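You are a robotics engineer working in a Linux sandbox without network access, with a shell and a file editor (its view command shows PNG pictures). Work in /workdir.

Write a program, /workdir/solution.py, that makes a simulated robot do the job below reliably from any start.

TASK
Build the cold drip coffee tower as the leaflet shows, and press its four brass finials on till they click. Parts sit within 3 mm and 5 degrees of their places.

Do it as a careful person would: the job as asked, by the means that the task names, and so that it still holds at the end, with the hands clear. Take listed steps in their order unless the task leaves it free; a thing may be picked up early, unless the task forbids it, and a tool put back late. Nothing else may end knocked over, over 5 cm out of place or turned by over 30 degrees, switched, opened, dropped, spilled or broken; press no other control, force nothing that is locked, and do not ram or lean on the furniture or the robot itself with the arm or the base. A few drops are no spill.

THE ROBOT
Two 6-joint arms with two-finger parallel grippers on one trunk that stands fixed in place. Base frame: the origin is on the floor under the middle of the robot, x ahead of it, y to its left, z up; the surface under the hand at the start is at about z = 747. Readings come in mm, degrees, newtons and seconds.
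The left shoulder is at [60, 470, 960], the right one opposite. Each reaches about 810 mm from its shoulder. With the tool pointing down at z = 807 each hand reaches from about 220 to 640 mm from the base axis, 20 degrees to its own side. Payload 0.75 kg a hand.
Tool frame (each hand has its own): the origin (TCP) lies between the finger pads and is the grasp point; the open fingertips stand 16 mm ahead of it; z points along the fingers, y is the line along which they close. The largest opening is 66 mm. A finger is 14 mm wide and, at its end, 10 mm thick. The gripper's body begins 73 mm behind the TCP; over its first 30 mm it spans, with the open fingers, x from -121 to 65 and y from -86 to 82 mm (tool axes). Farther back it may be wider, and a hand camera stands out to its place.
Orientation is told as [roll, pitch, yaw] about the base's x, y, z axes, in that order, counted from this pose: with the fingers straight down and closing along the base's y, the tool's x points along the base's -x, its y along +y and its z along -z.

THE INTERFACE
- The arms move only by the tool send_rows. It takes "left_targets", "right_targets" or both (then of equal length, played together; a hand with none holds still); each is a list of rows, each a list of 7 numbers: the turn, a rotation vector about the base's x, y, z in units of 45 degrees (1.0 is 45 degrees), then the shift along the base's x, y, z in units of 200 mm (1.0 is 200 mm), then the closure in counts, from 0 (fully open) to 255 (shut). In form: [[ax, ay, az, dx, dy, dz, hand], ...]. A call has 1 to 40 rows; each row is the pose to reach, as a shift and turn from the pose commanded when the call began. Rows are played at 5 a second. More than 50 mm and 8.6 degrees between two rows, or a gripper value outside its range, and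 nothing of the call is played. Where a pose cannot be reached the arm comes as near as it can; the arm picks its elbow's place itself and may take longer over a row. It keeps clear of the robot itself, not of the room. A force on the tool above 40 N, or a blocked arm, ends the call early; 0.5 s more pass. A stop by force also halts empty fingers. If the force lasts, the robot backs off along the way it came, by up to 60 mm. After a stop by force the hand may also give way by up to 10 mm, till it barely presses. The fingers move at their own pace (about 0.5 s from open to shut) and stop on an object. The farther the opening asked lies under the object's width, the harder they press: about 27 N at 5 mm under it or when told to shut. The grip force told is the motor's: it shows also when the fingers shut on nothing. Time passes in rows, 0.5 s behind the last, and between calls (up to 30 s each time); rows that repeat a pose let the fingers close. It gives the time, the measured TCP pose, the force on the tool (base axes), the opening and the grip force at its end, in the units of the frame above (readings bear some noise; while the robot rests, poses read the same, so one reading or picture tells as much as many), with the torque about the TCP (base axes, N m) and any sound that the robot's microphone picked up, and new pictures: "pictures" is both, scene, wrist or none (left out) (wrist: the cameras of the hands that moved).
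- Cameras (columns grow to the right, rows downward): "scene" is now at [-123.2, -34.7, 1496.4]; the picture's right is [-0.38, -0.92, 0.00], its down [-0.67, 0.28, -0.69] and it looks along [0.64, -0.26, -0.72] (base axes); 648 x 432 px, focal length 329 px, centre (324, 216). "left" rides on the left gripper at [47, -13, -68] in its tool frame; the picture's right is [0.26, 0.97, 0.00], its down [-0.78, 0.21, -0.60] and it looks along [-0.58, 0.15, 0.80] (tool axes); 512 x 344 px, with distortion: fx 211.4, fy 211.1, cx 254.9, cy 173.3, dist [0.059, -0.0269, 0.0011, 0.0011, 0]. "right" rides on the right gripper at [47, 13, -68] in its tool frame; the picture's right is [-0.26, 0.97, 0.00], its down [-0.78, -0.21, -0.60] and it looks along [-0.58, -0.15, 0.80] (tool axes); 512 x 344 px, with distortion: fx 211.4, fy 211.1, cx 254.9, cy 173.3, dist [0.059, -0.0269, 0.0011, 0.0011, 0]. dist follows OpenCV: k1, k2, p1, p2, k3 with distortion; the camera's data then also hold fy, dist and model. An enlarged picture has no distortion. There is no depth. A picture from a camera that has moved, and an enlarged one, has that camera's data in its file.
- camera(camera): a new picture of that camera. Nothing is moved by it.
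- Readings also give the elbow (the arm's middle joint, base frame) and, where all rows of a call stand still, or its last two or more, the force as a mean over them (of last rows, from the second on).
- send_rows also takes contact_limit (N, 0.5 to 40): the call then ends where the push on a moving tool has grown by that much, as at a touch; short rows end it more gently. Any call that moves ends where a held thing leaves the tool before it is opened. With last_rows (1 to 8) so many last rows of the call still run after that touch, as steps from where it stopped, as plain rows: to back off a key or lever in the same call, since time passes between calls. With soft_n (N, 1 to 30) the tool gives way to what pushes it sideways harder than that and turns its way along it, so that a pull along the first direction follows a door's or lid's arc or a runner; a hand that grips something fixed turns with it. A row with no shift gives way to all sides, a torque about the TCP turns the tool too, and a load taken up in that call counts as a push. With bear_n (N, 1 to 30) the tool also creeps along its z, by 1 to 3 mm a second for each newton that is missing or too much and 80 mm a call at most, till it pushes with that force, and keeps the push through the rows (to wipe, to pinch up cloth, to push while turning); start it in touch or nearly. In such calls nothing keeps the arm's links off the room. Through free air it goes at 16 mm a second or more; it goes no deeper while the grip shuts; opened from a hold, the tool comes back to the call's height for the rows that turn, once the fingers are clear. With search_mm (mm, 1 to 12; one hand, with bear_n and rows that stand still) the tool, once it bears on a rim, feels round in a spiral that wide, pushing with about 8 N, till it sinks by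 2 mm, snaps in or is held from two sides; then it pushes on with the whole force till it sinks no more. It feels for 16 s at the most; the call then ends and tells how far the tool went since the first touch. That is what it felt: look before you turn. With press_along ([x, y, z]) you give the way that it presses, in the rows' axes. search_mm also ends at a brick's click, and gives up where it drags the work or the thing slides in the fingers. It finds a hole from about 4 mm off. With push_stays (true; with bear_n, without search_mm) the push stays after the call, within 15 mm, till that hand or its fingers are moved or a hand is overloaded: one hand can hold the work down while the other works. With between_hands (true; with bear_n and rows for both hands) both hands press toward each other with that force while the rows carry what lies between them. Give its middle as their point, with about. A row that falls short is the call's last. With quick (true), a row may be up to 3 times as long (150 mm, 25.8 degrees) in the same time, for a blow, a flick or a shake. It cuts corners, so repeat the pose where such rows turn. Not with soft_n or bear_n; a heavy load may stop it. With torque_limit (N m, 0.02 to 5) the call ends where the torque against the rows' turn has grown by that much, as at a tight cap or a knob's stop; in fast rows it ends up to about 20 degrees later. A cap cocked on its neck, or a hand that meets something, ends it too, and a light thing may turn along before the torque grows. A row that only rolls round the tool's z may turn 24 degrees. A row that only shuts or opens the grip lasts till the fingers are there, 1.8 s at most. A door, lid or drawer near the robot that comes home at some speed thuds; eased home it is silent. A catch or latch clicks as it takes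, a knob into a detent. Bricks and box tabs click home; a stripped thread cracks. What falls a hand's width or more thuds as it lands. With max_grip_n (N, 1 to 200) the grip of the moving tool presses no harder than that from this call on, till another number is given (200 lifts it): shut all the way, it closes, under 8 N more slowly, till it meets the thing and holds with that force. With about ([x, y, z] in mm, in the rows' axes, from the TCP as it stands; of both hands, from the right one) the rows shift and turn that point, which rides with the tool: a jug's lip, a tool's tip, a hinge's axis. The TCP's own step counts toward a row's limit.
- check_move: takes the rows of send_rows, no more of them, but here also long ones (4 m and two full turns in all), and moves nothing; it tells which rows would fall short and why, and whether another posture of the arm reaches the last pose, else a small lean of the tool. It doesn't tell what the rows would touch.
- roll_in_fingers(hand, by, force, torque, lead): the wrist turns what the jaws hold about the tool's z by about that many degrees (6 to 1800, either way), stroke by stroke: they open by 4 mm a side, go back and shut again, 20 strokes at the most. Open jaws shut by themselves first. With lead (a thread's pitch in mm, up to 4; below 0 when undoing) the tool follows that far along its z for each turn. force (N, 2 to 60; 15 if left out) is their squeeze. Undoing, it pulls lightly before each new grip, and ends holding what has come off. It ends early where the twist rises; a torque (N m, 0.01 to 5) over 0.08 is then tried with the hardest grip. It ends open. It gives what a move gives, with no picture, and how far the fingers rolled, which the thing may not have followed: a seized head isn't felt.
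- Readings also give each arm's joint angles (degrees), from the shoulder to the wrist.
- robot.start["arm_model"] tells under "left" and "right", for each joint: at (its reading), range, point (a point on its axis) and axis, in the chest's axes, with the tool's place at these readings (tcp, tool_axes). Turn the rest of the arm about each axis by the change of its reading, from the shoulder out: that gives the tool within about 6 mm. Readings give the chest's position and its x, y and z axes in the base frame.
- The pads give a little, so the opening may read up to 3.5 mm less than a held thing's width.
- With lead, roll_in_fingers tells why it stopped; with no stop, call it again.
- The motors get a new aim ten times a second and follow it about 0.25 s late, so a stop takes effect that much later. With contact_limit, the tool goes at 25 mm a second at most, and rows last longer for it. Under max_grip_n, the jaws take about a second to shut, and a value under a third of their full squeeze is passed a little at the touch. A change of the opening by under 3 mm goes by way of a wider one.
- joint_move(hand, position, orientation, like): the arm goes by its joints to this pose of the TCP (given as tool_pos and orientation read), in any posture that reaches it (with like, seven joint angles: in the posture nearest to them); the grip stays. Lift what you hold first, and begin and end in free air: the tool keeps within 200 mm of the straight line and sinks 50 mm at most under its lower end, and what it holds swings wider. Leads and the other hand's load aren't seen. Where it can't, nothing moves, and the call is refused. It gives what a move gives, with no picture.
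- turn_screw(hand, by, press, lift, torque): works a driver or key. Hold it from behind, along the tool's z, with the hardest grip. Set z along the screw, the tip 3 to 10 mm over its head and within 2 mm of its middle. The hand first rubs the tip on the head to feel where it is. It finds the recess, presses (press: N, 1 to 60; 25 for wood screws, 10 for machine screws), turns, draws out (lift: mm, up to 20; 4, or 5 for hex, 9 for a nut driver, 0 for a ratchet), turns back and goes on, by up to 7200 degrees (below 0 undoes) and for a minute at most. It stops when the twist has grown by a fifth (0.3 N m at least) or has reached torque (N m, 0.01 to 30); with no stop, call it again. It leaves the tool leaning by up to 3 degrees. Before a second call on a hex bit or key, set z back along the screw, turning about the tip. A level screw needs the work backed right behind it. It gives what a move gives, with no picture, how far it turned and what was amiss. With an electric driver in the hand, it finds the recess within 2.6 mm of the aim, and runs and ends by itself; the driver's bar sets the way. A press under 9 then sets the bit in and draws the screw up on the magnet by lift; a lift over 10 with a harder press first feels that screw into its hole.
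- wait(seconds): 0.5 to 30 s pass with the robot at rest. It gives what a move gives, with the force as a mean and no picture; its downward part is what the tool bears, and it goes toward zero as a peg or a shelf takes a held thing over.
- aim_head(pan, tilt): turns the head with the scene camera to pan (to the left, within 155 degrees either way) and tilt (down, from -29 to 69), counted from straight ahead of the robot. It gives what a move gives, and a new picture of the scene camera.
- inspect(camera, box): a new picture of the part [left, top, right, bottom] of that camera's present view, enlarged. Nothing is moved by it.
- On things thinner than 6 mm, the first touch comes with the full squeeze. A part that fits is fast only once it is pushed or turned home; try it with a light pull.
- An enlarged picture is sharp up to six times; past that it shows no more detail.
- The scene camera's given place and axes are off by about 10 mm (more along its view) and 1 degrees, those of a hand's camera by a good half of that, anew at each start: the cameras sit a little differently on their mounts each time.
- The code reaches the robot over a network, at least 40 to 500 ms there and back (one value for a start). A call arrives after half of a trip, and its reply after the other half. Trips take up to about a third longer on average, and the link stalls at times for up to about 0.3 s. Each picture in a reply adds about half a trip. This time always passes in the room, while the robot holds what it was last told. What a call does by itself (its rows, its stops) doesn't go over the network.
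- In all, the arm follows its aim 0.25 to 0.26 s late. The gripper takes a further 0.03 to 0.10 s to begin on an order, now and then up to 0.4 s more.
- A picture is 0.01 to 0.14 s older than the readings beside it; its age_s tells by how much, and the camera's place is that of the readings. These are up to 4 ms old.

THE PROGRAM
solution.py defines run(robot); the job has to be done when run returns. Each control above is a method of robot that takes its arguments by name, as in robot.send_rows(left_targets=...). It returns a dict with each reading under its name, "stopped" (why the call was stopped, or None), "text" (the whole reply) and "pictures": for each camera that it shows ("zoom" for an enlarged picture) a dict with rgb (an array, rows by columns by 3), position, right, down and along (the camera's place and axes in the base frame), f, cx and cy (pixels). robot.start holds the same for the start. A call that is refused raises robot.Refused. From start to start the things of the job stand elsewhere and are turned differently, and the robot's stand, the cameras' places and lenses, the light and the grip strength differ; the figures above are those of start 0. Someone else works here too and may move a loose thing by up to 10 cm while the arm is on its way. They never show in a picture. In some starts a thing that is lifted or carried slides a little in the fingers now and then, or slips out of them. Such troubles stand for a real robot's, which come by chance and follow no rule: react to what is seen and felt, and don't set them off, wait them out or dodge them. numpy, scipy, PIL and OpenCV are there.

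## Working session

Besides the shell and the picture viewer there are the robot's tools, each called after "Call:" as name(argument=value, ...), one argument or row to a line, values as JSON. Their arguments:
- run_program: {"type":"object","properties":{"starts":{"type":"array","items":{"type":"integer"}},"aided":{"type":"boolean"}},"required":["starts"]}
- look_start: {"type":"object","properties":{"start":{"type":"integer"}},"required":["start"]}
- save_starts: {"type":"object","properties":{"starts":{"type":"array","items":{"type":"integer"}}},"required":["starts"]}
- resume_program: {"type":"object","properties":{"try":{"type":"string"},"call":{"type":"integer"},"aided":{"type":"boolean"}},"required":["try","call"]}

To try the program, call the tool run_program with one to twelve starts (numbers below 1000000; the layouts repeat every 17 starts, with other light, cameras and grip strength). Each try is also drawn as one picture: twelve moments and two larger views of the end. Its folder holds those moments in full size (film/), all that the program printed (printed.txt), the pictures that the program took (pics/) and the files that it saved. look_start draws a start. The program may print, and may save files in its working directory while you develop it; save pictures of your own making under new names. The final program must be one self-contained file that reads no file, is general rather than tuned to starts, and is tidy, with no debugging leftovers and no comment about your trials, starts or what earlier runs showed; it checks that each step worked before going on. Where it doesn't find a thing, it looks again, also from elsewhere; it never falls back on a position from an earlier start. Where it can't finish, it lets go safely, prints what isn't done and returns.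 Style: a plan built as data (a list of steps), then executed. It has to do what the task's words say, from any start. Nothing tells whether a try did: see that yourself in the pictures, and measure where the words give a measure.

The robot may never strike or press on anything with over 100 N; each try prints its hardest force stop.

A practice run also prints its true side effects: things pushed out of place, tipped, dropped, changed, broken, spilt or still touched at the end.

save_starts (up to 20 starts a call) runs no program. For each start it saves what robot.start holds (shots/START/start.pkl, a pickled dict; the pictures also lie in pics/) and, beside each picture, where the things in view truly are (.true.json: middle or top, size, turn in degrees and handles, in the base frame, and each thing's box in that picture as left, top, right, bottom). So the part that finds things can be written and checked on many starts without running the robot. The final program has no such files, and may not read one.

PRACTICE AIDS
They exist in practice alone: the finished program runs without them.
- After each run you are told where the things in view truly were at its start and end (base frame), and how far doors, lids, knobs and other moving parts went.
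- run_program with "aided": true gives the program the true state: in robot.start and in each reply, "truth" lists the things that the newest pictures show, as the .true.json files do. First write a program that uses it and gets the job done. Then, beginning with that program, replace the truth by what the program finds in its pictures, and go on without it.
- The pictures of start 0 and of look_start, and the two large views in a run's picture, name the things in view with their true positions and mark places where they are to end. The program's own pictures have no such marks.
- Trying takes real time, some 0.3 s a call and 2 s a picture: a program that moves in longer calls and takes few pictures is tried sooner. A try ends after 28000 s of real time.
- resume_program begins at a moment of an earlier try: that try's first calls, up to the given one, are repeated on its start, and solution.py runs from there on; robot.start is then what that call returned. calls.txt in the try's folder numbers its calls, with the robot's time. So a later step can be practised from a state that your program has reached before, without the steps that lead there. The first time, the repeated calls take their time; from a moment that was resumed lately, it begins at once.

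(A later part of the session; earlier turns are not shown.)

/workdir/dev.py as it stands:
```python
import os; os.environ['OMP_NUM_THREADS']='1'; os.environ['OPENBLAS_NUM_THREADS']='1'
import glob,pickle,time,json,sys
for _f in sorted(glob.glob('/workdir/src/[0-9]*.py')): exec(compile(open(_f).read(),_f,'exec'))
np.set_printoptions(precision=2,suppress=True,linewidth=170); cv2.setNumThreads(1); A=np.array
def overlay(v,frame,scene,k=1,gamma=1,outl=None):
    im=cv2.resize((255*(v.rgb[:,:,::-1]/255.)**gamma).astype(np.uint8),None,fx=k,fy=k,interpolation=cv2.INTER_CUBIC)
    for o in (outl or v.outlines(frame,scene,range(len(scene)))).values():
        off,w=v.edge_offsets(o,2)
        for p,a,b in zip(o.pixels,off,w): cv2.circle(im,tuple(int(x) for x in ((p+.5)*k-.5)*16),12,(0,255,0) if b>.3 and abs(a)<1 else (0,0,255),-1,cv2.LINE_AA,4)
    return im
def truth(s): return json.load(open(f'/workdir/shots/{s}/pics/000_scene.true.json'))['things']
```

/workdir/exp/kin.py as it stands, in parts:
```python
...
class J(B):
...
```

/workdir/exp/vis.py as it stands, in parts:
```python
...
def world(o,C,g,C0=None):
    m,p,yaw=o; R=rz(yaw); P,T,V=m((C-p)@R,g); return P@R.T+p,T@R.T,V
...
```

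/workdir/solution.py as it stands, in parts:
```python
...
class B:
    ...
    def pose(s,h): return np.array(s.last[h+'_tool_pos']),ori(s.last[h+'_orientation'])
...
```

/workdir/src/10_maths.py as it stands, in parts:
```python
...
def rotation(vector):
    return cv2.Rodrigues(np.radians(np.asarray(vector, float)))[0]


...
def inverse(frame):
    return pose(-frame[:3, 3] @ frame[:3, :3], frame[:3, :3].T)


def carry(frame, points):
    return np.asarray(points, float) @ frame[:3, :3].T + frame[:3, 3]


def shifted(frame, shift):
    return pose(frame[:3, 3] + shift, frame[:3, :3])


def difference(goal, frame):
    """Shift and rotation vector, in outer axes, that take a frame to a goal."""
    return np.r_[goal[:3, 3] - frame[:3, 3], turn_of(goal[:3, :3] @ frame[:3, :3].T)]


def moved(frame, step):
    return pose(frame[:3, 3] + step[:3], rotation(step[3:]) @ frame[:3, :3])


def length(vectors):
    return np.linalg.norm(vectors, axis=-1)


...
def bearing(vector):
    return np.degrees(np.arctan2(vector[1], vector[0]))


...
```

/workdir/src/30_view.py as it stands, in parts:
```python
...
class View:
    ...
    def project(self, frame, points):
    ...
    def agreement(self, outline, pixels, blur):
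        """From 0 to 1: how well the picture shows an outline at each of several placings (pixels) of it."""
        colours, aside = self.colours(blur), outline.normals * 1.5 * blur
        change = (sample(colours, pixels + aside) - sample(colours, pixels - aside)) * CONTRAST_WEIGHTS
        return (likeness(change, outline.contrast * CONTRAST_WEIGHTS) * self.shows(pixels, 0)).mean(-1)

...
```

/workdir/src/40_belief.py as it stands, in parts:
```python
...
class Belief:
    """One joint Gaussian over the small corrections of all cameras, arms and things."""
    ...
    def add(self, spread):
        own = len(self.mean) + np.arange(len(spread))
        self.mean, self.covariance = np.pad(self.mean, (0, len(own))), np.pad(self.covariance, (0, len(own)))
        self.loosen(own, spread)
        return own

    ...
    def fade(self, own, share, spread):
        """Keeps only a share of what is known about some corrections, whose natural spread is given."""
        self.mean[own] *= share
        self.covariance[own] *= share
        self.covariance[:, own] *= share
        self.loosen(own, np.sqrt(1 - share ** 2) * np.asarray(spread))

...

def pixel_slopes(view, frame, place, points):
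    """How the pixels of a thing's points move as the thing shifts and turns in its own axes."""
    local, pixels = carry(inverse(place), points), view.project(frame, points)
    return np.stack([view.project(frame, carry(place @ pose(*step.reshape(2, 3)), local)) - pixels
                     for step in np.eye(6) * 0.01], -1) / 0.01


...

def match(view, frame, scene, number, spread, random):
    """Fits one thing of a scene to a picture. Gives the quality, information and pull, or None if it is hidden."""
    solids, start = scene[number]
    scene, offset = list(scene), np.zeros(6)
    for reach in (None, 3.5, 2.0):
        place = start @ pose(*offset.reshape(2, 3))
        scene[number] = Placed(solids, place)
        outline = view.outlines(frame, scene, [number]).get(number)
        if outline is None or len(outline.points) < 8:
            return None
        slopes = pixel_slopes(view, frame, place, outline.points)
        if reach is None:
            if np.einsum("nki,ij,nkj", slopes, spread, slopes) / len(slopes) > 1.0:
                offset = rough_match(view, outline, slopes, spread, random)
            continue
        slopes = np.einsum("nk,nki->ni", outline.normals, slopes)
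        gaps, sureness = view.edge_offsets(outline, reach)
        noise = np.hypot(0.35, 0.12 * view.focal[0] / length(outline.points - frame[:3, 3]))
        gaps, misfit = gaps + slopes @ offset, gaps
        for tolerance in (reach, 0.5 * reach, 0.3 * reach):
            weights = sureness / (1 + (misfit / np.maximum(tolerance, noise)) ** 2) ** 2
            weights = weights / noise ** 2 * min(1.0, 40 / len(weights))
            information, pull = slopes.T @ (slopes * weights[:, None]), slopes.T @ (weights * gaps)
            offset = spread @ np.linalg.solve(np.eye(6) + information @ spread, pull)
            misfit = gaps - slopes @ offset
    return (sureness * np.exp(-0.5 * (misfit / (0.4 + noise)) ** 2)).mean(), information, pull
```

```bash
cd /workdir; cat > src/35_arm.py <<'E'
# ---------------------------------------------------------------- the arms' geometry

SHOULDERS = {"left": np.array([60.0, 470, 960]), "right": np.array([60.0, -470, 960])}
JOINT_AXES = np.array([Z, Y, Y, X, Y, X])
LINKS = np.array([(0, 0, 0), (59.55, 0, 300), (200, 0, 0), (100, 0, 0), (70, 0, 0), (129.7, 0, 0)])
JOINT_RANGE = np.array([(-170, 170), (-100, 68), (20, 174), (-170, 170), (-100, 120), (-170, 170)])
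TOOL_DOWN = np.diag([-1.0, 1, -1])
FLANGE = rotation(-90 * Y) @ TOOL_DOWN
UPPER_ARM, FOREARM, WRIST_TO_TOOL = length(LINKS[1]), 300.0, 199.7
ELBOW_OFFSET = np.degrees(np.arctan2(LINKS[1, 0], LINKS[1, 2]))


def linkage(hand, joints):
    """The tool's pose, and each joint's place and axis."""
    turn, place, places, axes = np.eye(3), SHOULDERS[hand], [], []
    for axis, angle, link in zip(JOINT_AXES, joints - (0, 0, 90, 0, 0, 0), LINKS):
        turn = turn @ rotation(axis * angle)
        places.append(place)
        axes.append(turn @ axis)
        place = place + turn @ link
    return pose(place, turn @ FLANGE), np.array(places), np.array(axes)


def jacobian(hand, joints):
    """The tool's shift and turn for each degree of each joint."""
    tool, places, axes = linkage(hand, joints)
    return np.hstack([np.radians(np.cross(axes, tool[:3, 3] - places)), axes]).T


def joints_for(hand, tool):
    """The elbow-up joint angles for a pose of the tool, or None if it is out of reach."""
    wrist = carry(tool, -WRIST_TO_TOOL * Z) - SHOULDERS[hand]
    span = length(wrist)
    if not 100 < span < UPPER_ARM + FOREARM:
        return None
    lift = np.degrees(np.arccos((UPPER_ARM ** 2 + span ** 2 - FOREARM ** 2) / (2 * UPPER_ARM * span)))
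    bend = np.degrees(np.arccos((UPPER_ARM ** 2 + FOREARM ** 2 - span ** 2) / (2 * UPPER_ARM * FOREARM)))
    waist, elbow = bearing(wrist), 180 - bend + ELBOW_OFFSET
    shoulder = 90 - bearing((length(wrist[:2]), wrist[2])) - lift - ELBOW_OFFSET
    rest = (rotation(waist * Z) @ rotation((shoulder + elbow - 90) * Y)).T @ tool[:3, :3] @ FLANGE.T
    side = 1 if rest[2, 0] < 0 else -1
    return np.array([waist, shoulder, elbow, bearing(side * np.array([-rest[2, 0], rest[1, 0]])),
                     side * np.degrees(np.arccos(np.clip(rest[0, 0], -1, 1))),
                     bearing(side * np.array([rest[0, 2], rest[0, 1]]))])


def attitude(heading, tilt):
    """The tool leaning out from straight down toward a heading, with its fingers closing level."""
    return rotation(heading * Z) @ rotation(-tilt * Y) @ TOOL_DOWN


E
cat > exp/e6.py <<'E'
import pickle
def tool(r,h): return pose(r[h+'_tool_pos'],Rotation.from_euler('xyz',r[h+'_orientation'],degrees=True).as_matrix()@TOOL_DOWN)
class Sv:
    def __init__(s,robot,h):
        s.r=robot; s.h=h; s.last=robot.start; s.C=tool(s.last,h); s.g=0; s.log=[]
        s.f=np.array([.13,1.,.45,.17,.22,.18]); s.s=np.array([0,-.8,-.3,0,-.3,0])
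    def q(s): return joints_for(s.h,tool(s.last,s.h))
    def jm(s,T):
        s.last=s.r.joint_move(hand=s.h,position=[float(x) for x in T[:3,3]],orientation=[float(x) for x in Rotation.from_matrix(T[:3,:3]@TOOL_DOWN).as_euler('xyz',degrees=True)]); s.C=T; s.log.append(('jm',T,s.last)); print(s.last['text'].split('\n')[0][:200],s.last['t'],difference(tool(s.last,s.h),T).round(1))
    def send(s,cs,tag='',**k):
        Ts=[linkage(s.h,c)[0] for c in cs]; rows=[[*map(float,d[3:]/45),*map(float,d[:3]/200),s.g] for d in (difference(T,s.C) for T in Ts)]
        s.last=s.r.send_rows(**{s.h+'_targets':rows},**k); s.C=Ts[-1]; s.log.append((tag,cs[-1],s.q(),s.last))
def run(robot):
    np.set_printoptions(precision=2,suppress=True,linewidth=160)
    a=Sv(robot,'right'); h='right'; rg=np.random.default_rng(0)
    for P,tilt in (([480,-150,1000],45),([560,-500,960],20)):
        P=np.array(P,float); T=pose(P,attitude(bearing(P-SHOULDERS[h]),tilt)); a.jm(T); q0=joints_for(h,T)
        c=q0.copy()
        for sg in (1,-1,1,-1):
            for k in range(14):
                c=c+sg*np.array([.12,.3,.2,.15,.15,.15]); a.send([c,c],'ramp')
        a.send([c]*10,'hold')
        for k in range(8):
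            G=shifted(T,rg.normal(size=3)*4); g=joints_for(h,G); out=[]
            for it in range(5):
                q=a.q(); e=g-q; sg=np.sign(e)*(abs(e)>[.015,.015,.02,.06,.05,.15]); c=np.where(sg==0,q,g)+a.s+a.f*sg; a.send([c,c],'fine'); q2=a.q()
                mv=(sg!=0)&((q2-q)*sg>.03); a.s+=np.where(mv,g-q2,np.where(sg!=0,sg*.07,0)); out.append(length(difference(G,tool(a.last,h))[:3]))
            print(np.array(out))
    pickle.dump(a.log,open('log.pkl','wb'))
E
cat src/10*.py src/35*.py exp/e6.py > solution.py
```

```text
(no output)
```

Call:
run_program(
  starts=[0],
)

```text
start 0: the program ran to its end; ended at 202 s after 196 calls; force stops 0; side effects: none; picture: runs/009_start0/film.png
truly, at the start (base frame, mm): tower base middle [418.0, -111.0, 765.0], turned 102.0 degrees; long pillar middle [614.0, -304.0, 823.0], turned -90.0 degrees; short pillar middle [562.0, -305.0, 799.0], turned -90.0 degrees; long pillar middle [614.0, -354.0, 823.0], turned -90.0 degrees; short pillar middle [562.0, -355.0, 799.0], turned -90.0 degrees; long pillar middle [614.0, -404.0, 823.0], turned -90.0 degrees; short pillar middle [562.0, -405.0, 799.0], turned -90.0 degrees; long pillar middle [615.0, -454.0, 823.0], turned -90.0 degrees; short pillar middle [563.0, -455.0, 799.0], turned -90.0 degrees; square wooden plate middle [385.0, 72.0, 766.0], turned -88.0 degrees; square wooden plate middle [545.0, 78.0, 766.0], turned -88.0 degrees; small glass carafe middle [298.0, -554.0, 779.0], turned 147.0 degrees; coffee chamber middle [592.0, -178.0, 784.0], turned -43.0 degrees; white filter middle [325.0, -326.0, 770.0], turned 116.0 degrees; blue water jar middle [454.0, -379.0, 819.0], turned -95.0 degrees; wooden jar lid middle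 [471.0, -534.0, 760.0], turned 165.0 degrees
truly, at the end (base frame, mm): tower base middle [418.0, -111.0, 765.0], turned 102.0 degrees; long pillar middle [614.0, -304.0, 823.0], turned -90.0 degrees; short pillar middle [562.0, -305.0, 799.0], turned -90.0 degrees; long pillar middle [614.0, -354.0, 823.0], turned -90.0 degrees; short pillar middle [562.0, -355.0, 799.0], turned -90.0 degrees; long pillar middle [614.0, -404.0, 823.0], turned -90.0 degrees; short pillar middle [562.0, -405.0, 799.0], turned -90.0 degrees; long pillar middle [615.0, -454.0, 823.0], turned -90.0 degrees; short pillar middle [563.0, -455.0, 799.0], turned -90.0 degrees; square wooden plate middle [385.0, 72.0, 766.0], turned -88.0 degrees; square wooden plate middle [545.0, 78.0, 766.0], turned -88.0 degrees; small glass carafe middle [298.0, -554.0, 779.0], turned 147.0 degrees; coffee chamber middle [592.0, -178.0, 784.0], turned -43.0 degrees; white filter middle [325.0, -326.0, 770.0], turned 116.0 degrees; blue water jar middle [454.0, -379.0, 819.0], turned -95.0 degrees; wooden jar lid middle [471.0, -534.0, 760.0], turned 165.0 degrees
t: 2.0 2.0 [ 0.  -1.7 -1.6 -0.3  0.4 -0.2]
[6.95 1.14 3.17 2.13 2.45]
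[1.9  0.44 1.34 0.75 0.18]
[1.23 1.13 1.77 1.85 0.37]
[1.59 0.6  1.06 3.16 1.56]
[1.93 1.12 1.65 1.69 1.02]
[2.04 1.98 0.96 1.28 2.7 ]
[0.79 0.68 0.85 0.81 1.29]
[3.85 1.15 2.78 2.17 2.62]
t: 103.1 103.1 [-3.5  2.1 -6.8  0.   0.6  0.1]
[2.22 0.72 1.38 2.23 0.82]
[2.16 1.12 2.12 3.71 1.56]
[1.29 2.33 3.26 0.56 3.27]
[2.25 1.27 2.08 1.93 0.76]
[1.91 1.74 0.78 3.11 0.27]
[1.65 0.73 0.52 1.18 1.63]
[0.99 0.26 0.83 2.02 1.93]
[3.77 0.82 1.41 2.43 1.37]
```

```bash
cd /workdir; python3 -c "import matplotlib" ; cat > /tmp/a.py <<'E'
exec(open('/tmp/lib.py').read())
L=pickle.load(open('runs/009_start0/log.pkl','rb'))
R=[e for e in L if e[0]=='ramp'][:56]; q0=joints_for('right',L[0][1])
for e in R[4:44]: print((e[1]-q0),(e[2]-q0),e[3]['right_contact_force'])
F=[e for e in L if e[0]=='fine'][:15]
for e in F: print((e[1]-q0),(e[2]-q0),e[3]['t'])
E
python3 /tmp/a.py
```

```text
[0.6  1.5  1.   0.75 0.75 0.75] [0.5  1.58 1.   0.63 0.71 0.7 ] [0.6, 0.2, 2.5]
[0.72 1.8  1.2  0.9  0.9  0.9 ] [0.58 1.89 1.35 0.87 0.83 0.87] [0.4, 0.1, 3.7]
[0.84 2.1  1.4  1.05 1.05 1.05] [0.64 2.21 1.48 1.38 0.86 0.76] [1.0, 1.4, 3.7]
[0.96 2.4  1.6  1.2  1.2  1.2 ] [0.86 2.55 1.6  0.8  1.3  1.64] [-0.3, -0.7, 2.0]
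[1.08 2.7  1.8  1.35 1.35 1.35] [0.83 2.73 1.96 1.48 1.34 1.33] [1.5, 1.1, 3.9]
[1.2 3.  2.  1.5 1.5 1.5] [1.05 3.05 2.23 1.15 1.55 1.76] [2.0, -0.1, 4.0]
[1.32 3.3  2.2  1.65 1.65 1.65] [1.09 3.31 2.24 1.57 1.65 1.83] [0.8, -0.6, 2.7]
[1.44 3.6  2.4  1.8  1.8  1.8 ] [1.14 3.66 2.63 2.26 1.92 1.05] [-3.1, -2.4, 1.6]
[1.56 3.9  2.6  1.95 1.95 1.95] [1.41 4.05 2.73 1.69 1.9  1.97] [0.0, -0.8, 3.5]
[1.68 4.2  2.8  2.1  2.1  2.1 ] [1.43 4.33 2.8  2.09 1.93 1.97] [1.2, 0.1, 2.9]
[1.56 3.9  2.6  1.95 1.95 1.95] [1.55 4.35 2.83 1.19 2.1  2.8 ] [0.3, -1.1, 1.1]
[1.44 3.6  2.4  1.8  1.8  1.8 ] [1.53 4.36 2.76 1.79 1.88 1.58] [0.1, 1.1, 0.7]
[1.32 3.3  2.2  1.65 1.65 1.65] [1.44 4.34 2.79 1.81 1.78 1.4 ] [-4.1, -2.1, -1.0]
[1.2 3.  2.  1.5 1.5 1.5] [1.39 4.33 2.65 1.43 1.65 1.53] [-1.5, -0.3, -1.6]
[1.08 2.7  1.8  1.35 1.35 1.35] [1.22 4.31 2.51 1.82 1.42 0.78] [-0.6, 0.1, -1.7]
[0.96 2.4  1.6  1.2  1.2  1.2 ] [1.1  4.3  2.31 1.41 1.45 0.97] [-0.3, -0.3, -3.7]
[0.84 2.1  1.4  1.05 1.05 1.05] [0.97 4.25 2.16 1.47 1.24 0.72] [-0.7, 0.1, -4.1]
[0.72 1.8  1.2  0.9  0.9  0.9 ] [0.85 4.24 1.95 1.45 1.28 0.48] [-0.8, 0.2, -5.6]
[0.6  1.5  1.   0.75 0.75 0.75] [0.81 3.99 1.77 1.12 0.91 0.41] [1.7, 1.9, -4.4]
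[0.48 1.2  0.8  0.6  0.6  0.6 ] [ 0.73  3.55  1.72 -0.08  0.62  1.34] [-0.1, 0.9, -7.6]
[0.36 0.9  0.6  0.45 0.45 0.45] [0.56 3.21 1.5  0.3  0.48 0.77] [1.0, 2.6, -4.5]
[0.24 0.6  0.4  0.3  0.3  0.3 ] [0.37 2.97 1.12 0.55 0.71 0.17] [-0.2, 0.5, -6.5]
[0.12 0.3  0.2  0.15 0.15 0.15] [0.39 2.62 1.08 0.11 0.2  0.42] [2.8, 3.1, -4.6]
[ 0.  0.  0.  0.  0. -0.] [ 0.12  2.36  0.75  0.43  0.38 -0.37] [-1.3, 0.4, -6.9]
[0.12 0.3  0.2  0.15 0.15 0.15] [ 0.1   2.34  0.72  0.47  0.24 -0.42] [2.9, 2.9, -2.6]
[0.24 0.6  0.4  0.3  0.3  0.3 ] [ 0.24  2.3   0.76 -0.47  0.24  0.98] [2.4, 1.3, -1.9]
[0.36 0.9  0.6  0.45 0.45 0.45] [ 0.52  2.28  0.8  -0.66  0.42  1.59] [6.0, 3.8, 1.1]
[0.48 1.2  0.8  0.6  0.6  0.6 ] [ 0.53  2.26  0.83 -0.18  0.69  1.62] [1.5, 1.4, 0.6]
[0.6  1.5  1.   0.75 0.75 0.75] [0.51 2.28 0.87 1.11 0.93 0.29] [-0.2, 0.5, 0.7]
[0.72 1.8  1.2  0.9  0.9  0.9 ] [0.61 2.34 1.14 1.07 0.89 0.48] [2.4, 2.4, 4.3]
[0.84 2.1  1.4  1.05 1.05 1.05] [0.61 2.49 1.21 1.5  1.16 0.49] [1.0, -0.4, 2.7]
[0.96 2.4  1.6  1.2  1.2  1.2 ] [0.88 2.6  1.64 0.84 1.22 1.47] [-0.7, -1.6, 3.0]
[1.08 2.7  1.8  1.35 1.35 1.35] [0.96 2.71 1.81 1.03 1.41 1.61] [1.5, -0.1, 4.2]
[1.2 3.  2.  1.5 1.5 1.5] [0.98 2.94 2.15 1.39 1.33 1.63] [1.1, 0.9, 4.1]
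[1.32 3.3  2.2  1.65 1.65 1.65] [1.12 3.39 2.16 1.36 1.76 1.88] [2.1, 1.0, 4.3]
[1.44 3.6  2.4  1.8  1.8  1.8 ] [1.21 3.69 2.41 1.77 1.8  1.61] [0.0, -0.6, 2.7]
[1.56 3.9  2.6  1.95 1.95 1.95] [1.36 3.94 2.67 1.93 2.07 1.87] [0.4, -2.2, 3.0]
[1.68 4.2  2.8  2.1  2.1  2.1 ] [1.42 4.14 2.98 2.16 2.02 2.14] [2.3, 0.4, 4.4]
[1.56 3.9  2.6  1.95 1.95 1.95] [1.42 4.17 2.95 2.51 2.15 1.35] [-1.6, -2.0, 0.8]
[1.44 3.6  2.4  1.8  1.8  1.8 ] [1.41 4.19 2.97 1.79 2.03 1.74] [-2.1, -3.3, 0.2]
[-0.24 -1.95 -1.06  0.35  0.38 -0.42] [ 0.25  0.47 -0.18 -0.53  0.41  0.81] 62.2
[-0.31 -2.58 -1.19  0.42  0.44 -0.49] [ 0.02 -0.23 -0.29  0.03  0.42  0.06] 63.2
[-0.43 -0.5  -1.22  0.57  0.24 -0.79] [-0.13 -0.23 -0.65  0.61  0.58 -0.71] 64.2
[-0.15 -0.43  0.03 -0.2   0.07  0.04] [-0.14 -0.17 -0.04 -0.9   0.11  0.8 ] 65.2
[-0.08 -0.41 -1.14  1.22  0.86 -1.35] [-0.11 -0.18 -0.23  1.54  0.72 -1.75] 66.2
[-0.53 -2.45  0.06 -0.16 -0.11  0.1 ] [-0.45 -0.19 -0.08  0.25  0.27 -0.33] 67.2
[-0.11 -2.52  0.2   0.43 -0.18 -0.59] [-0.1  -0.23  0.07 -0.45  0.16  0.2 ] 68.2
[-0.56 -2.56 -0.25  0.5   0.04 -0.66] [-0.55 -0.25  0.1   1.24  0.16 -1.45] 69.2
[-0.04 -1.61 -0.7  -0.59  0.04  0.49] [-0.24 -0.28  0.1  -0.15 -0.02 -0.1 ] 70.2
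[-0.35 -0.63 -0.77  0.39  0.3  -0.42] [-0.29 -0.27  0.04  0.41  0.23 -0.65] 71.3
[ 0.18  1.02 -2.07 -0.33 -0.43  0.54] [-0.15  1.24 -1.22  0.12 -0.12  0.15] 72.3
[ 0.31  1.1  -2.1  -0.41  0.07 -0.01] [ 0.19  1.28 -1.3  -0.76 -0.08  0.41] 73.3
[-0.17  1.13 -1.15  0.73 -0.15 -0.08] [ 0.13  1.33 -1.29  0.19  0.16  0.35] 74.3
[-0.32  0.13 -1.08  0.24 -0.36 -0.48] [-0.22  1.28 -1.04  0.45 -0.15 -0.5 ] 75.3
[ 0.14  1.12 -2.2   0.17  0.17  0.32] [-0.01  1.32 -1.25 -0.03  0.03  0.24] 76.3Traceback (most recent call last):
  File "<string>", line 1, in <module>
    import matplotlib
ModuleNotFoundError: No module named 'matplotlib'
```

```bash
cd /workdir; python3 - <<'E'
s=open('exp/e6.py').read().split('def run')[0]
s+='''def run(robot):
    np.set_printoptions(precision=2,suppress=True,linewidth=160)
    a=Sv(robot,'right'); h='right'
    P=np.array([480,-150,1000.]); T=pose(P,attitude(bearing(P-SHOULDERS[h]),55)); a.jm(T); q0=joints_for(h,T); print(q0)
    def test(name,d,n,hold,**k):
        o=[]; t0=a.last['t']
        for i in range(10):
            sg=1 if i%2 else -1; c=a.C
            rows=[[0,0,0,0,0,sg*d/200*f,0] for f in list(np.arange(1,n+1)/n)+[1]*hold]
            a.last=robot.send_rows(right_targets=[[float(x) for x in r] for r in rows],**k); o.append(a.q()-q0)
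        o=np.array(o); print(name,'%.1fs'%((a.last['t']-t0)/10),o[:,3],o.std(0))
    test('zero',0,1,1); test('.002',.002,1,1); test('.02',.02,1,1); test('.3',.3,1,1); test('1mm 10 rows',1,10,0); test('1mm hold10',1,1,10); test('.3 1row',.3,1,0)
    test('cl',.3,1,1,contact_limit=30); test('soft',.3,1,1,soft_n=30); test('quick',.3,1,1,quick=True); test('5mm',5,1,1);test('tl',.3,1,1,torque_limit=5)
'''
open('exp/e7.py','w').write(s)
E
cat src/10*.py src/35*.py exp/e7.py > solution.py
```

```text
(no output)
```

Call:
run_program(
  starts=[0],
)

```text
start 0: the program ran to its end; ended at 154 s after 121 calls; force stops 0; side effects: none; picture: runs/010_start0/film.png
truly, at the start (base frame, mm): tower base middle [418.0, -111.0, 765.0], turned 102.0 degrees; long pillar middle [614.0, -304.0, 823.0], turned -90.0 degrees; short pillar middle [562.0, -305.0, 799.0], turned -90.0 degrees; long pillar middle [614.0, -354.0, 823.0], turned -90.0 degrees; short pillar middle [562.0, -355.0, 799.0], turned -90.0 degrees; long pillar middle [614.0, -404.0, 823.0], turned -90.0 degrees; short pillar middle [562.0, -405.0, 799.0], turned -90.0 degrees; long pillar middle [615.0, -454.0, 823.0], turned -90.0 degrees; short pillar middle [563.0, -455.0, 799.0], turned -90.0 degrees; square wooden plate middle [385.0, 72.0, 766.0], turned -88.0 degrees; square wooden plate middle [545.0, 78.0, 766.0], turned -88.0 degrees; small glass carafe middle [298.0, -554.0, 779.0], turned 147.0 degrees; coffee chamber middle [592.0, -178.0, 784.0], turned -43.0 degrees; white filter middle [325.0, -326.0, 770.0], turned 116.0 degrees; blue water jar middle [454.0, -379.0, 819.0], turned -95.0 degrees; wooden jar lid middle [471.0, -534.0, 760.0], turned 165.0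 degrees
truly, at the end (base frame, mm): tower base middle [418.0, -111.0, 765.0], turned 102.0 degrees; long pillar middle [614.0, -304.0, 823.0], turned -90.0 degrees; short pillar middle [562.0, -305.0, 799.0], turned -90.0 degrees; long pillar middle [614.0, -354.0, 823.0], turned -90.0 degrees; short pillar middle [562.0, -355.0, 799.0], turned -90.0 degrees; long pillar middle [614.0, -404.0, 823.0], turned -90.0 degrees; short pillar middle [562.0, -405.0, 799.0], turned -90.0 degrees; long pillar middle [615.0, -454.0, 823.0], turned -90.0 degrees; short pillar middle [563.0, -455.0, 799.0], turned -90.0 degrees; square wooden plate middle [385.0, 72.0, 766.0], turned -88.0 degrees; square wooden plate middle [545.0, 78.0, 766.0], turned -88.0 degrees; small glass carafe middle [298.0, -554.0, 779.0], turned 147.0 degrees; coffee chamber middle [592.0, -178.0, 784.0], turned -43.0 degrees; white filter middle [325.0, -326.0, 770.0], turned 116.0 degrees; blue water jar middle [454.0, -379.0, 819.0], turned -95.0 degrees; wooden jar lid middle [471.0, -534.0, 760.0], turned 165.0 degrees
t: 2.6 2.6 [ 1.  -1.8 -1.6 -0.4  0.3 -0.1]
[ 37.3    7.23 109.64   0.     8.13  -0.  ]
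zero 1.0s [1.49 1.25 1.28 1.17 1.08 1.14 1.07 1.02 1.08 1.01] [0.02 0.05 0.09 0.14 0.06 0.15]
.002 1.0s [0.97 1.67 1.62 1.51 1.48 1.45 1.4  1.41 1.41 1.36] [0.02 0.05 0.03 0.18 0.05 0.2 ]
.02 1.0s [1.34 1.24 1.24 1.19 1.2  1.2  1.3  1.31 1.24 1.24] [0.01 0.03 0.02 0.05 0.04 0.05]
.3 1.0s [1.12 1.05 1.05 0.98 0.86 1.84 1.68 1.66 1.71 1.71] [0.01 0.02 0.02 0.36 0.06 0.37]
1mm 10 rows 2.6s [1.84 0.8  0.95 0.91 1.72 1.54 1.66 0.82 0.77 0.45] [0.03 0.04 0.05 0.46 0.07 0.48]
1mm hold10 2.8s [ 0.72  0.58  0.51  0.36  0.51  0.27 -0.15 -0.08 -0.08 -0.08] [0.05 0.04 0.05 0.31 0.06 0.33]
.3 1row 0.8s [-0.01 -0.01 -0.01 -0.01  0.92  0.97 -0.02  0.59  1.63  1.75] [0.03 0.01 0.04 0.67 0.03 0.7 ]
cl 1.0s [1.8  1.8  1.   1.   1.01 1.01 1.18 1.31 1.31 1.31] [0.01 0.02 0.01 0.29 0.02 0.29]
soft 1.0s [1.31 1.38 1.38 1.38 1.38 1.38 1.38 0.58 0.7  0.7 ] [0.01 0.01 0.01 0.33 0.02 0.36]
quick 1.0s [0.7  1.24 1.29 1.22 1.3  1.42 1.42 1.42 1.46 1.52] [0.01 0.01 0.03 0.22 0.06 0.24]
5mm 1.0s [ 1.73  1.54  0.88 -0.13  1.62  1.43  0.96  1.16  2.6   1.2 ] [0.03 0.02 0.05 0.66 0.23 0.7 ]
tl 1.0s [1.25 1.3  1.59 1.54 1.59 1.66 1.66 1.66 0.99 0.99] [0.03 0.01 0.02 0.26 0.02 0.28]
```

```bash
cd /workdir; cat > /tmp/a.py <<'E'
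exec(open('/tmp/lib.py').read())
L=pickle.load(open('runs/009_start0/log.pkl','rb'))
R=[e for e in L if e[0]=='ramp']
for k in (0,56):
    o=[]
    for b in range(4):
        E=R[k+b*14+9:k+b*14+14] if b else R[k+4:k+14]; e=A([x[2]-x[1] for x in E]); e-=e.mean(0); J=jacobian('right',E[0][1])
        for x,d in zip(E,e): o.append(np.r_[d,J@d]); 
        if b==0:
            for x,d in zip(E,e): print(linkage('right',x[1])[0][:3,3],d,J@d,x[3]['right_joint angles'])
    o=A(o); print(R[k][1],o.std(0)); print(np.corrcoef(o[:,:6].T))
E
python3 /tmp/a.py
```

```text
[ 471.5  -148.2   977.21] [ 0.08 -0.01 -0.1  -0.08 -0.02 -0.02] [ 0.02  0.83  0.84  0.01 -0.16  0.13] [37.8, 10.7, 0.0, 102.5, 0.5, 25.2, 0.8]
[ 469.7  -147.93  972.71] [ 0.05  0.    0.05  0.   -0.04  0.  ] [-0.36  0.26 -0.27 -0.01  0.01  0.04] [37.9, 11.0, 0.0, 102.9, 0.9, 25.2, 0.8]
[ 467.86 -147.69  968.23] [-0.02  0.02 -0.02  0.36 -0.16 -0.25] [ 0.17  0.61  0.31  0.23 -0.02  0.03] [38.0, 11.2, 0.0, 103.1, 1.3, 25.2, 0.8]
[ 466.   -147.48  963.78] [ 0.09  0.06 -0.1  -0.36  0.12  0.48] [-0.05  0.33 -0.15 -0.07  0.06 -0.12] [38.1, 11.6, 0.0, 103.2, 1.0, 25.8, 1.3]
[ 464.1  -147.29  959.35] [-0.07 -0.06  0.06  0.17  0.01  0.02] [-0.03 -0.48  0.06  0.12  0.11 -0.15] [38.2, 11.8, 0.0, 103.5, 1.4, 25.8, 1.4]
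[ 462.17 -147.14  954.94] [ 0.04 -0.04  0.13 -0.32  0.07  0.3 ] [-0.58 -0.58 -0.76 -0.17  0.08 -0.06] [38.3, 12.1, 0.0, 103.8, 1.3, 26.0, 1.5]
[ 460.21 -147.02  950.55] [-0.04 -0.07 -0.07 -0.05  0.03  0.22] [ 0.43 -0.19  1.08  0.15 -0.02 -0.18] [38.4, 12.4, 0.0, 103.8, 1.5, 26.0, 1.8]
[ 458.21 -146.92  946.19] [-0.12 -0.03  0.12  0.49  0.14 -0.71] [-0.55 -0.84 -0.97 -0.16  0.18  0.22] [38.4, 12.7, 0.0, 104.1, 2.3, 26.4, 1.0]
[ 456.19 -146.85  941.85] [ 0.04  0.06  0.03 -0.23 -0.02  0.05] [-0.07 -0.04 -0.77 -0.18 -0.05  0.09] [38.7, 13.1, 0.0, 104.3, 1.7, 26.4, 1.9]
[ 454.14 -146.82  937.53] [-0.06  0.05 -0.1   0.02 -0.15 -0.09] [ 1.02  0.11  0.63  0.09 -0.19 -0.  ] [38.8, 13.4, 0.0, 104.3, 2.0, 26.4, 2.0]
[ 37.42   9.36 101.77   0.15  24.52   0.15] [0.05 0.05 0.08 0.25 0.13 0.27 0.38 0.38 0.64 0.11 0.13 0.1 ]
[[ 1.    0.18 -0.08 -0.76 -0.23  0.72]
 [ 0.18  1.   -0.46 -0.08  0.41 -0.07]
 [-0.08 -0.46  1.   -0.02 -0.23  0.04]
 [-0.76 -0.08 -0.02  1.    0.32 -0.92]
 [-0.23  0.41 -0.23  0.32  1.   -0.33]
 [ 0.72 -0.07  0.04 -0.92 -0.33  1.  ]]
[ 552.81 -492.25  940.07] [ 0.01  0.16 -0.14  0.1   0.03  0.03] [ 0.57  0.37 -0.51  0.11  0.04 -0.05] [-2.9, 18.6, 0.0, 89.9, 0.7, 54.9, 0.6]
[ 551.26 -490.71  936.16] [ 0.08  0.1  -0.21 -0.1   0.01  0.09] [ 1.01  0.33  0.4  -0.07 -0.1   0.02] [-2.8, 18.9, 0.0, 90.1, 0.7, 55.0, 0.8]
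[ 549.68 -489.17  932.28] [ 0.02  0.04 -0.07 -0.13 -0.03 -0.06] [ 0.41 -0.21  0.08 -0.14 -0.05  0.12] [-2.7, 19.1, 0.0, 90.3, 0.7, 55.2, 0.9]
[ 548.05 -487.64  928.42] [-0.12  0.1   0.03  0.29  0.05 -0.35] [-0.34 -0.16 -1.09  0.19  0.17  0.13] [-2.7, 19.5, 0.0, 90.6, 1.3, 55.5, 0.8]
[ 546.4  -486.11  924.59] [-0.02 -0.04  0.11  0.07 -0.04 -0.15] [-0.39  0.02 -0.25  0.02  0.02  0.1 ] [-2.5, 19.7, 0.0, 90.9, 1.3, 55.5, 1.1]
[ 544.7  -484.59  920.78] [-0.07  0.06 -0.16  0.04  0.17 -0.29] [ 0.18 -0.52  0.27 -0.04  0.07  0.19] [-2.4, 20.0, 0.0, 90.9, 1.3, 55.8, 1.2]
[ 542.97 -483.07  917.  ] [ 0.04 -0.05 -0.08 -0.19  0.03  0.43] [ 0.29 -0.22  0.88 -0.06 -0.09 -0.31] [-2.2, 20.3, 0.0, 91.1, 1.3, 55.8, 2.0]
[ 541.21 -481.55  913.25] [ 0.09 -0.17  0.14 -0.35 -0.13  0.45] [-0.23 -0.21  0.72 -0.21 -0.14 -0.23] [-2.0, 20.4, 0.0, 91.6, 1.3, 55.8, 2.2]
[ 539.41 -480.04  909.53] [ 0.01 -0.1   0.33  0.17 -0.06 -0.12] [-1.4   0.66 -1.11  0.14  0.17  0.07] [-2.0, 20.8, 0.0, 91.9, 2.0, 56.1, 1.7]
[ 537.58 -478.54  905.84] [-0.04 -0.1   0.05  0.1  -0.03 -0.04] [-0.1  -0.08  0.61  0.08 -0.09 -0.04] [-1.9, 21.1, 0.0, 91.9, 2.0, 56.2, 2.0]
[-3.31 17.17 89.22  0.15 54.26  0.15] [0.08 0.09 0.13 0.16 0.09 0.2  0.57 0.39 0.75 0.12 0.14 0.13]
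[[ 1.   -0.08  0.13 -0.83 -0.01  0.69]
 [-0.08  1.   -0.56  0.17  0.59 -0.03]
 [ 0.13 -0.56  1.   -0.04 -0.46 -0.02]
 [-0.83  0.17 -0.04  1.   -0.02 -0.78]
 [-0.01  0.59 -0.46 -0.02  1.    0.14]
 [ 0.69 -0.03 -0.02 -0.78  0.14  1.  ]]
```

```bash
cd /workdir
cat > /tmp/a.py <<'E'
exec(open('/tmp/lib.py').read())
L=pickle.load(open('runs/004_start0/log.pkl','rb')); L2=pickle.load(open('runs/009_start0/log.pkl','rb'))
for h in HANDS:
  E=[e for e in L if e[0]=='to' and e[1]==h]
  if len(E)<10: continue
  D=[(joints_for(h,pose(*e[2])),joints_for(h,tool(e[-1],h)),A(e[-1].get(h+'_mean force',e[-1][h+'_contact_force'])),A(e[-1][h+'_ft_torque'])) for e in E[3:]]
  for name,D in ((h,D),('ramp1',[(e[1],e[2],A(e[3]['right_contact_force']),A(e[3]['right_ft_torque'])) for e in L2[1:97] if len(e)>3]),('ramp2',[(e[1],e[2],A(e[3]['right_contact_force']),A(e[3]['right_ft_torque'])) for e in L2[100:] if len(e)>3])):
    for mode in (0,1,2):
        M=[];y=[]
        for c,q,F,Tq in D:
            J=jacobian(h if name==h else 'right',q); Jp=np.degrees(J[:3])/1000; 
            P=[np.linalg.pinv(Jp.T),np.linalg.inv(np.vstack([Jp,J[3:]]).T)[:3],np.c_[np.linalg.inv(Jp[:,:3].T),np.zeros((3,3))]][mode]
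            M.append(np.c_[P*np.radians(c-q),np.eye(3)]); y.append(F)
        M=np.vstack(M);y=np.concatenate(y); x=np.linalg.lstsq(M,y,rcond=None)[0]; print(name,len(D),mode,x,np.std(y-M@x),np.std(y))
E
python3 /tmp/a.py
```

```text
right 82 0 [ -54.79  -85.02 -321.89  -77.73 -140.73   -0.      2.63    2.54    0.11] 1.8497966892644633 3.279331255612534
right 82 1 [ -44.18  -74.78 -124.04  104.62   76.75    5.86    0.64    0.49    2.13] 1.7506458869536634 3.279331255612534
right 82 2 [ -43.07  -63.55 -166.88    0.      0.      0.      0.62    0.7     0.18] 1.9263885694742537 3.279331255612534
ramp1 96 0 [ -78.2  -104.6  -259.21 -172.62 -164.46   -0.      0.32    0.16    3.27] 1.7386607355393784 3.8196668969310403
ramp1 96 1 [ -61.45  -82.96 -154.47    7.8    69.79    3.65    0.01   -0.1     3.83] 1.5830571387911314 3.8196668969310403
ramp1 96 2 [ -60.32  -87.55 -183.35    0.      0.      0.     -0.09   -0.23    2.57] 1.890938993366311 3.8196668969310403
ramp2 96 0 [ -95.96 -117.1  -257.98  -76.19 -110.76   -0.      0.1     0.05    4.05] 2.498299914229965 4.264186774226254
ramp2 96 1 [ -82.4   -97.63 -128.96   33.66   77.76    7.67   -1.62    0.12    3.28] 1.8785111079091956 4.264186774226254
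ramp2 96 2 [ -81.48  -94.72 -151.32    0.      0.      0.     -0.9     0.11    2.97] 2.4552144357644536 4.264186774226254
```

```bash
cd /workdir; python3 - <<'E'
s=open('src/40_belief.py').read()
a=s.index('def pixel_slopes'); b=s.index('def match(')
s=s[:a]+'''def displaced(view, frame, place, points, offsets):
    """The pixels of a thing's points for each of some small shifts and turns in its own axes."""
    local = carry(inverse(place), points)
    local = local + offsets[:, None, :3] + np.cross(np.radians(offsets[:, None, 3:]), local)
    return view.project(inverse(place) @ frame, local)


def pixel_slopes(view, frame, place, outline):
    return np.moveaxis(displaced(view, frame, place, outline.points, np.eye(6) / 100) - outline.pixels, 0, -1) * 100


def rough_match(view, frame, place, outline, spread, random):
    """The most likely offset of a thing, by drawing offsets within their spread from coarse to fine."""
    outline = Outline(*(values[::1 + len(values) // 70] for values in outline))
    slopes, root = pixel_slopes(view, frame, place, outline), np.linalg.cholesky(spread)
    _, gains, axes = np.linalg.svd(slopes.reshape(-1, 6) @ root / np.sqrt(len(slopes)), full_matrices=False)
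    if gains[0] < 0.8:
        return np.zeros(6)
    best, width = np.zeros((1, 6)), np.full(6, 1.5)
    for blur in [blur for blur in (8, 4, 2, 1) if blur == 1 or blur < gains[0] / 2]:
        for _ in range(2):
            count = int(np.clip(60 * np.prod(np.maximum(gains * width / blur, 1)), 150, 3000))
            draws = np.vstack([best, best[random.integers(len(best), size=count)]
                               + random.normal(size=(count, 6)) * width * (gains > 0.3 * blur)])
            pixels = displaced(view, frame, place, outline.points, draws @ axes @ root.T)
            merit = view.agreement(outline, pixels, blur) - 0.006 * (draws ** 2).sum(1)
            best, width = draws[np.argsort(-merit)[:12]], np.minimum(width, 1.3 * blur / gains)
    return root @ axes.T @ best[0]


'''+s[b:]
s=s.replace('''        slopes = pixel_slopes(view, frame, place, outline.points)
        if reach is None:
            if np.einsum("nki,ij,nkj", slopes, spread, slopes) / len(slopes) > 1.0:
                offset = rough_match(view, outline, slopes, spread, random)
            continue
        slopes = np.einsum("nk,nki->ni", outline.normals, slopes)
''','''        if reach is None:
            offset = rough_match(view, frame, place, outline, spread, random)
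            continue
        slopes = np.einsum("nk,nki->ni", outline.normals, pixel_slopes(view, frame, place, outline))
''')
open('src/40_belief.py','w').write(s)
E
cat > src/50_hand.py <<'E'
# ---------------------------------------------------------------- moving a hand

ARM_SPREAD = [1.0, 0.4, 0.4, 2.8, 2.0, 3.0, 5.0, 4.0, 2.0]
WOBBLE = [0.35, 0.35, 0.35, 0.08, 0.08, 0.08]
STIFFNESS = np.radians([55.0, 110, 210, 10, 37, 10])
FULL_OPENING = 66.0


class Setback(Exception):
    """A step did not go as planned."""


class Hand:
    """An arm as the belief sees it (joint offsets, a shifted shoulder, a local wobble), and how to steer it."""

    def __init__(self, name, world):
        self.name, self.world, self.belief = name, world, world.belief
        self.own = self.belief.add(ARM_SPREAD + WOBBLE)
        self.corrections = list(self.own)
        self.joints = None
        self.read(world.robot.start)
        self.command = linkage(name, self.joints)[0]
        self.closure = 0
        # How far the command must lead each joint to move it backward, and forward.
        self.leads = np.array([[-0.17, -2.3, -0.8, -0.17, -0.4, -0.17], [0.17, -0.05, -0.1, 0.17, 0.05, 0.17]])

    def read(self, reply):
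        joints = np.array(reply[self.name + "_joint angles"])[[0, 1, 3, 4, 5, 6]]
        joints = joints * ((-1, 1, 1, -1, 1, -1) if self.name == "left" else 1)
        turn = Rotation.from_euler("xyz", reply[self.name + "_orientation"], degrees=True).as_matrix() @ TOOL_DOWN
        gap = difference(pose(reply[self.name + "_tool_pos"], turn), linkage(self.name, joints)[0])
        slopes = jacobian(self.name, joints)
        joints = joints + np.linalg.solve(slopes.T @ slopes + 0.3 * np.eye(6), slopes.T @ gap)
        if self.joints is not None:
            self.belief.fade(self.own[9:], np.exp(-length(joints - self.joints) / 25), WOBBLE)
        self.joints, self.opening = joints, reply[self.name + "_grip_width"]
        self.force = np.array(reply[self.name + "_contact_force"])

    def pose(self, values=None, joints=None):
        values = (self.belief.mean if values is None else values)[self.own]
        tool = linkage(self.name, (self.joints if joints is None else joints) + values[:6])[0]
        return shifted(tool, values[6:9]) @ pose(values[9:12], values[12:])

    def joints_at(self, tool):
        """What the joints read when the tool truly has a pose; None if it can't have it."""
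        values = self.belief.mean[self.own]
        joints = joints_for(self.name, shifted(tool @ inverse(pose(values[9:12], values[12:])), -values[6:9]))
        return None if joints is None else joints - values[:6]

    def load(self, joints):
        """The share of their usual sag and friction that the joints have in a posture."""
        reach = length((linkage(self.name, joints)[1][4] - SHOULDERS[self.name])[:2])
        return np.array([1, 0.1 + reach / 470, 1, 1, 1, 1])

    def aim(self, joints, way):
        """The joint command that ends at some joints, for joints going backward (-1), nowhere (0) or forward (1)."""
        return joints + (self.leads[0] * (1 - way) + self.leads[1] * (1 + way)) / 2 * self.load(joints)

    def send(self, commands, **options):
        """Plays joint commands, split so that no row is too long."""
        poses = [self.command]
        for command in commands:
            last, step = poses[-1], difference(linkage(self.name, command)[0], poses[-1])
            count = int(max(length(step[:3]) / 45, length(step[3:]) / 8)) + 1
            poses += [moved(last, step * (row + 1) / count) for row in range(count)]
        for first in range(1, len(poses), 40):
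            steps = [difference(goal, self.command) for goal in poses[first:first + 40]]
            reply = self.play(steps, **options)
            self.command = moved(self.command, steps[-1])
            if reply["stopped"]:
                self.command = linkage(self.name, self.aim(self.joints, np.zeros(6)))[0]
                raise Setback(f"the {self.name} arm was stopped: {reply['stopped']}")
        return reply

    def play(self, steps, **options):
        rows = [[*(step[3:] / 45).tolist(), *(step[:3] / 200).tolist(), self.closure] for step in steps]
        return self.world.call("send_rows", **{self.name + "_targets": rows}, **options)

    def follow(self, path, free=True):
        """Goes through postures; in free air it learns the joints' friction from where it ends."""
        ways = np.diff([self.joints, *path], axis=0)
        ways = np.sign(ways) * (abs(ways) * length(jacobian(self.name, path[-1]).T) > 0.15)
        commands = [self.aim(joints, way) for joints, way in zip(path, ways)]
        reply = self.send(commands + commands[-1:])
        if free:
            miss = np.clip(path[-1] - self.joints, -0.5, 0.5) / self.load(path[-1])
            self.leads += 0.4 * miss * (np.array([ways[-1] < 0, ways[-1] > 0]) + 0.3 * np.array([ways[-1] > 0, ways[-1] < 0]))
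        return reply

    def glide(self, goal, speed=60, free=True):
        """Takes the tool straight to a pose, at a speed in mm a second."""
        start = self.pose()
        step = difference(goal, start)
        count = int(max(length(step[:3]), 4 * length(step[3:])) / speed * 5) + 1
        path = [self.joints_at(moved(start, step * (row + 1) / count)) for row in range(count)]
        if any(joints is None for joints in path):
            raise Setback(f"the {self.name} arm can't reach that far")
        return self.follow(path, free)

    def settle(self, goal, point=(0, 0, 0), across=0.6, upward=1.5, tries=8):
        """Nudges the tool till a point that rides with it is where it would be with the tool at a goal."""
        for _ in range(tries):
            miss = carry(goal, point) - carry(self.pose(), point)
            if length(miss[:2]) < across and abs(miss[2]) < upward and length(difference(goal, self.pose())[3:]) < 1:
                break
            self.glide(goal)

    def relax(self):
        """Lets the arm stay where it is, pushing on nothing."""
        self.send([self.aim(self.joints, np.zeros(6))])

    def open_to(self, opening):
        self.closure = int(np.clip(round(255 * (1 - opening / FULL_OPENING)), 0, 255))
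        return self.play([np.zeros(6)] * 3)

    def jump(self, joints):
        """Goes by the joints through free air, which also makes the commanded pose known exactly."""
        command = linkage(self.name, self.aim(joints, np.zeros(6)))[0]
        like = np.insert(joints * ((-1, 1, 1, -1, 1, -1) if self.name == "left" else 1), 2, 0)
        self.world.call("joint_move", hand=self.name, position=command[:3, 3].tolist(), like=like.tolist(),
                        orientation=Rotation.from_matrix(command[:3, :3] @ TOOL_DOWN).as_euler("xyz", True).tolist())
        self.command = command


E
cat > exp/e8.py <<'E'
import pickle
class W:
    def __init__(s,robot):
        s.robot=robot; s.belief=Belief(); s.log=[]; s.hands={h:Hand(h,s) for h in HANDS}
    def call(s,name,**k):
        r=getattr(s.robot,name)(**k); s.log.append((name,k,r))
        if 'left_tool_pos' in r:
            for h in s.hands.values(): h.read(r)
        return r
def run(robot):
    np.set_printoptions(precision=1,suppress=True,linewidth=160)
    w=W(robot)
    for h,a in w.hands.items():
        a.glide(shifted(a.pose(),Z*max(10,1010-a.pose()[2,3])),150,False)
        a.jump(joints_for(h,pose([230,500*(1 if h=='left' else -1),1030],attitude(0,0))))
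    d=w.call('aim_head',pan=-6,tilt=49)['pictures']['scene']
    k=round(d['f']*216/950)
    for j in (0,1):
        for i in (0,1): w.call('inspect',camera='scene',box=[324+(i-1)*3*k,216+(j-1)*2*k,324+i*3*k,216+j*2*k])
    out=[]
    for h,a in w.hands.items():
        home=a.joints.copy()
        for P,t in (([400,130 if h=='left' else -170,980],10),([430,90 if h=='left' else -100,970],40)):
            P=np.array(P,float); G=pose(P,attitude(bearing(P-SHOULDERS[h]),t)); g=a.joints_at(G)
            a.follow(list(np.linspace(a.joints,g,10)[1:])); w.call('camera',camera=h)
        for i in range(3):
            G=shifted(G,[4,-3,5*(-1)**i]); n=len(w.log); a.settle(G); out.append(len(w.log)-n)
        a.follow(list(np.linspace(a.joints,home,10)[1:]))
    print(out); pickle.dump(w.log,open('log.pkl','wb'))
E
cat src/[1-5]*.py exp/e8.py > solution.py; python3 - <<'E'
import pickle,numpy as np
for s in range(0,17,2):
    r=pickle.load(open(f'/workdir/shots/{s}/start.pkl','rb')); print(r['left_tool_pos'],r['left_orientation'],r['right_tool_pos'],r['pictures']['scene']['cx'],r['pictures']['scene']['rgb'].shape,r['pictures']['left']['rgb'].shape,r['pictures']['left']['f'])
E
```

```text
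[353.8, -3.2, 961.8] [0.9, 0.5, -0.1] [399.7, -381.2, 1026.6] 324.0 (432, 648, 3) (344, 512, 3) 211.4
[351.1, 45.5, 993.2] [0.7, 0.5, 0.0] [394.7, -314.8, 1047.7] 324.0 (432, 648, 3) (344, 512, 3) 211.4
[339.2, 102.8, 1040.7] [0.5, 0.4, 0.0] [348.6, -230.9, 992.2] 324.0 (432, 648, 3) (344, 512, 3) 211.4
[283.0, 64.7, 1049.0] [0.7, 0.4, -0.1] [375.7, -244.2, 1035.5] 324.0 (432, 648, 3) (344, 512, 3) 211.4
[273.1, 96.8, 1076.3] [0.6, 0.4, 0.0] [308.1, -736.4, 1054.4] 324.0 (432, 648, 3) (344, 512, 3) 211.4
[350.1, 49.0, 962.9] [0.7, 0.5, 0.0] [353.1, -223.4, 1022.6] 324.0 (432, 648, 3) (344, 512, 3) 211.4
[344.7, 80.6, 1018.6] [0.5, 0.5, 0.0] [366.2, -202.2, 1035.4] 324.0 (432, 648, 3) (344, 512, 3) 211.4
[282.0, 68.0, 1050.3] [0.6, 0.4, -0.1] [399.0, -294.2, 1045.3] 324.0 (432, 648, 3) (344, 512, 3) 211.4
[346.2, 73.7, 963.4] [0.6, 0.4, -0.1] [391.9, -270.9, 1056.8] 324.0 (432, 648, 3) (344, 512, 3) 211.4
```

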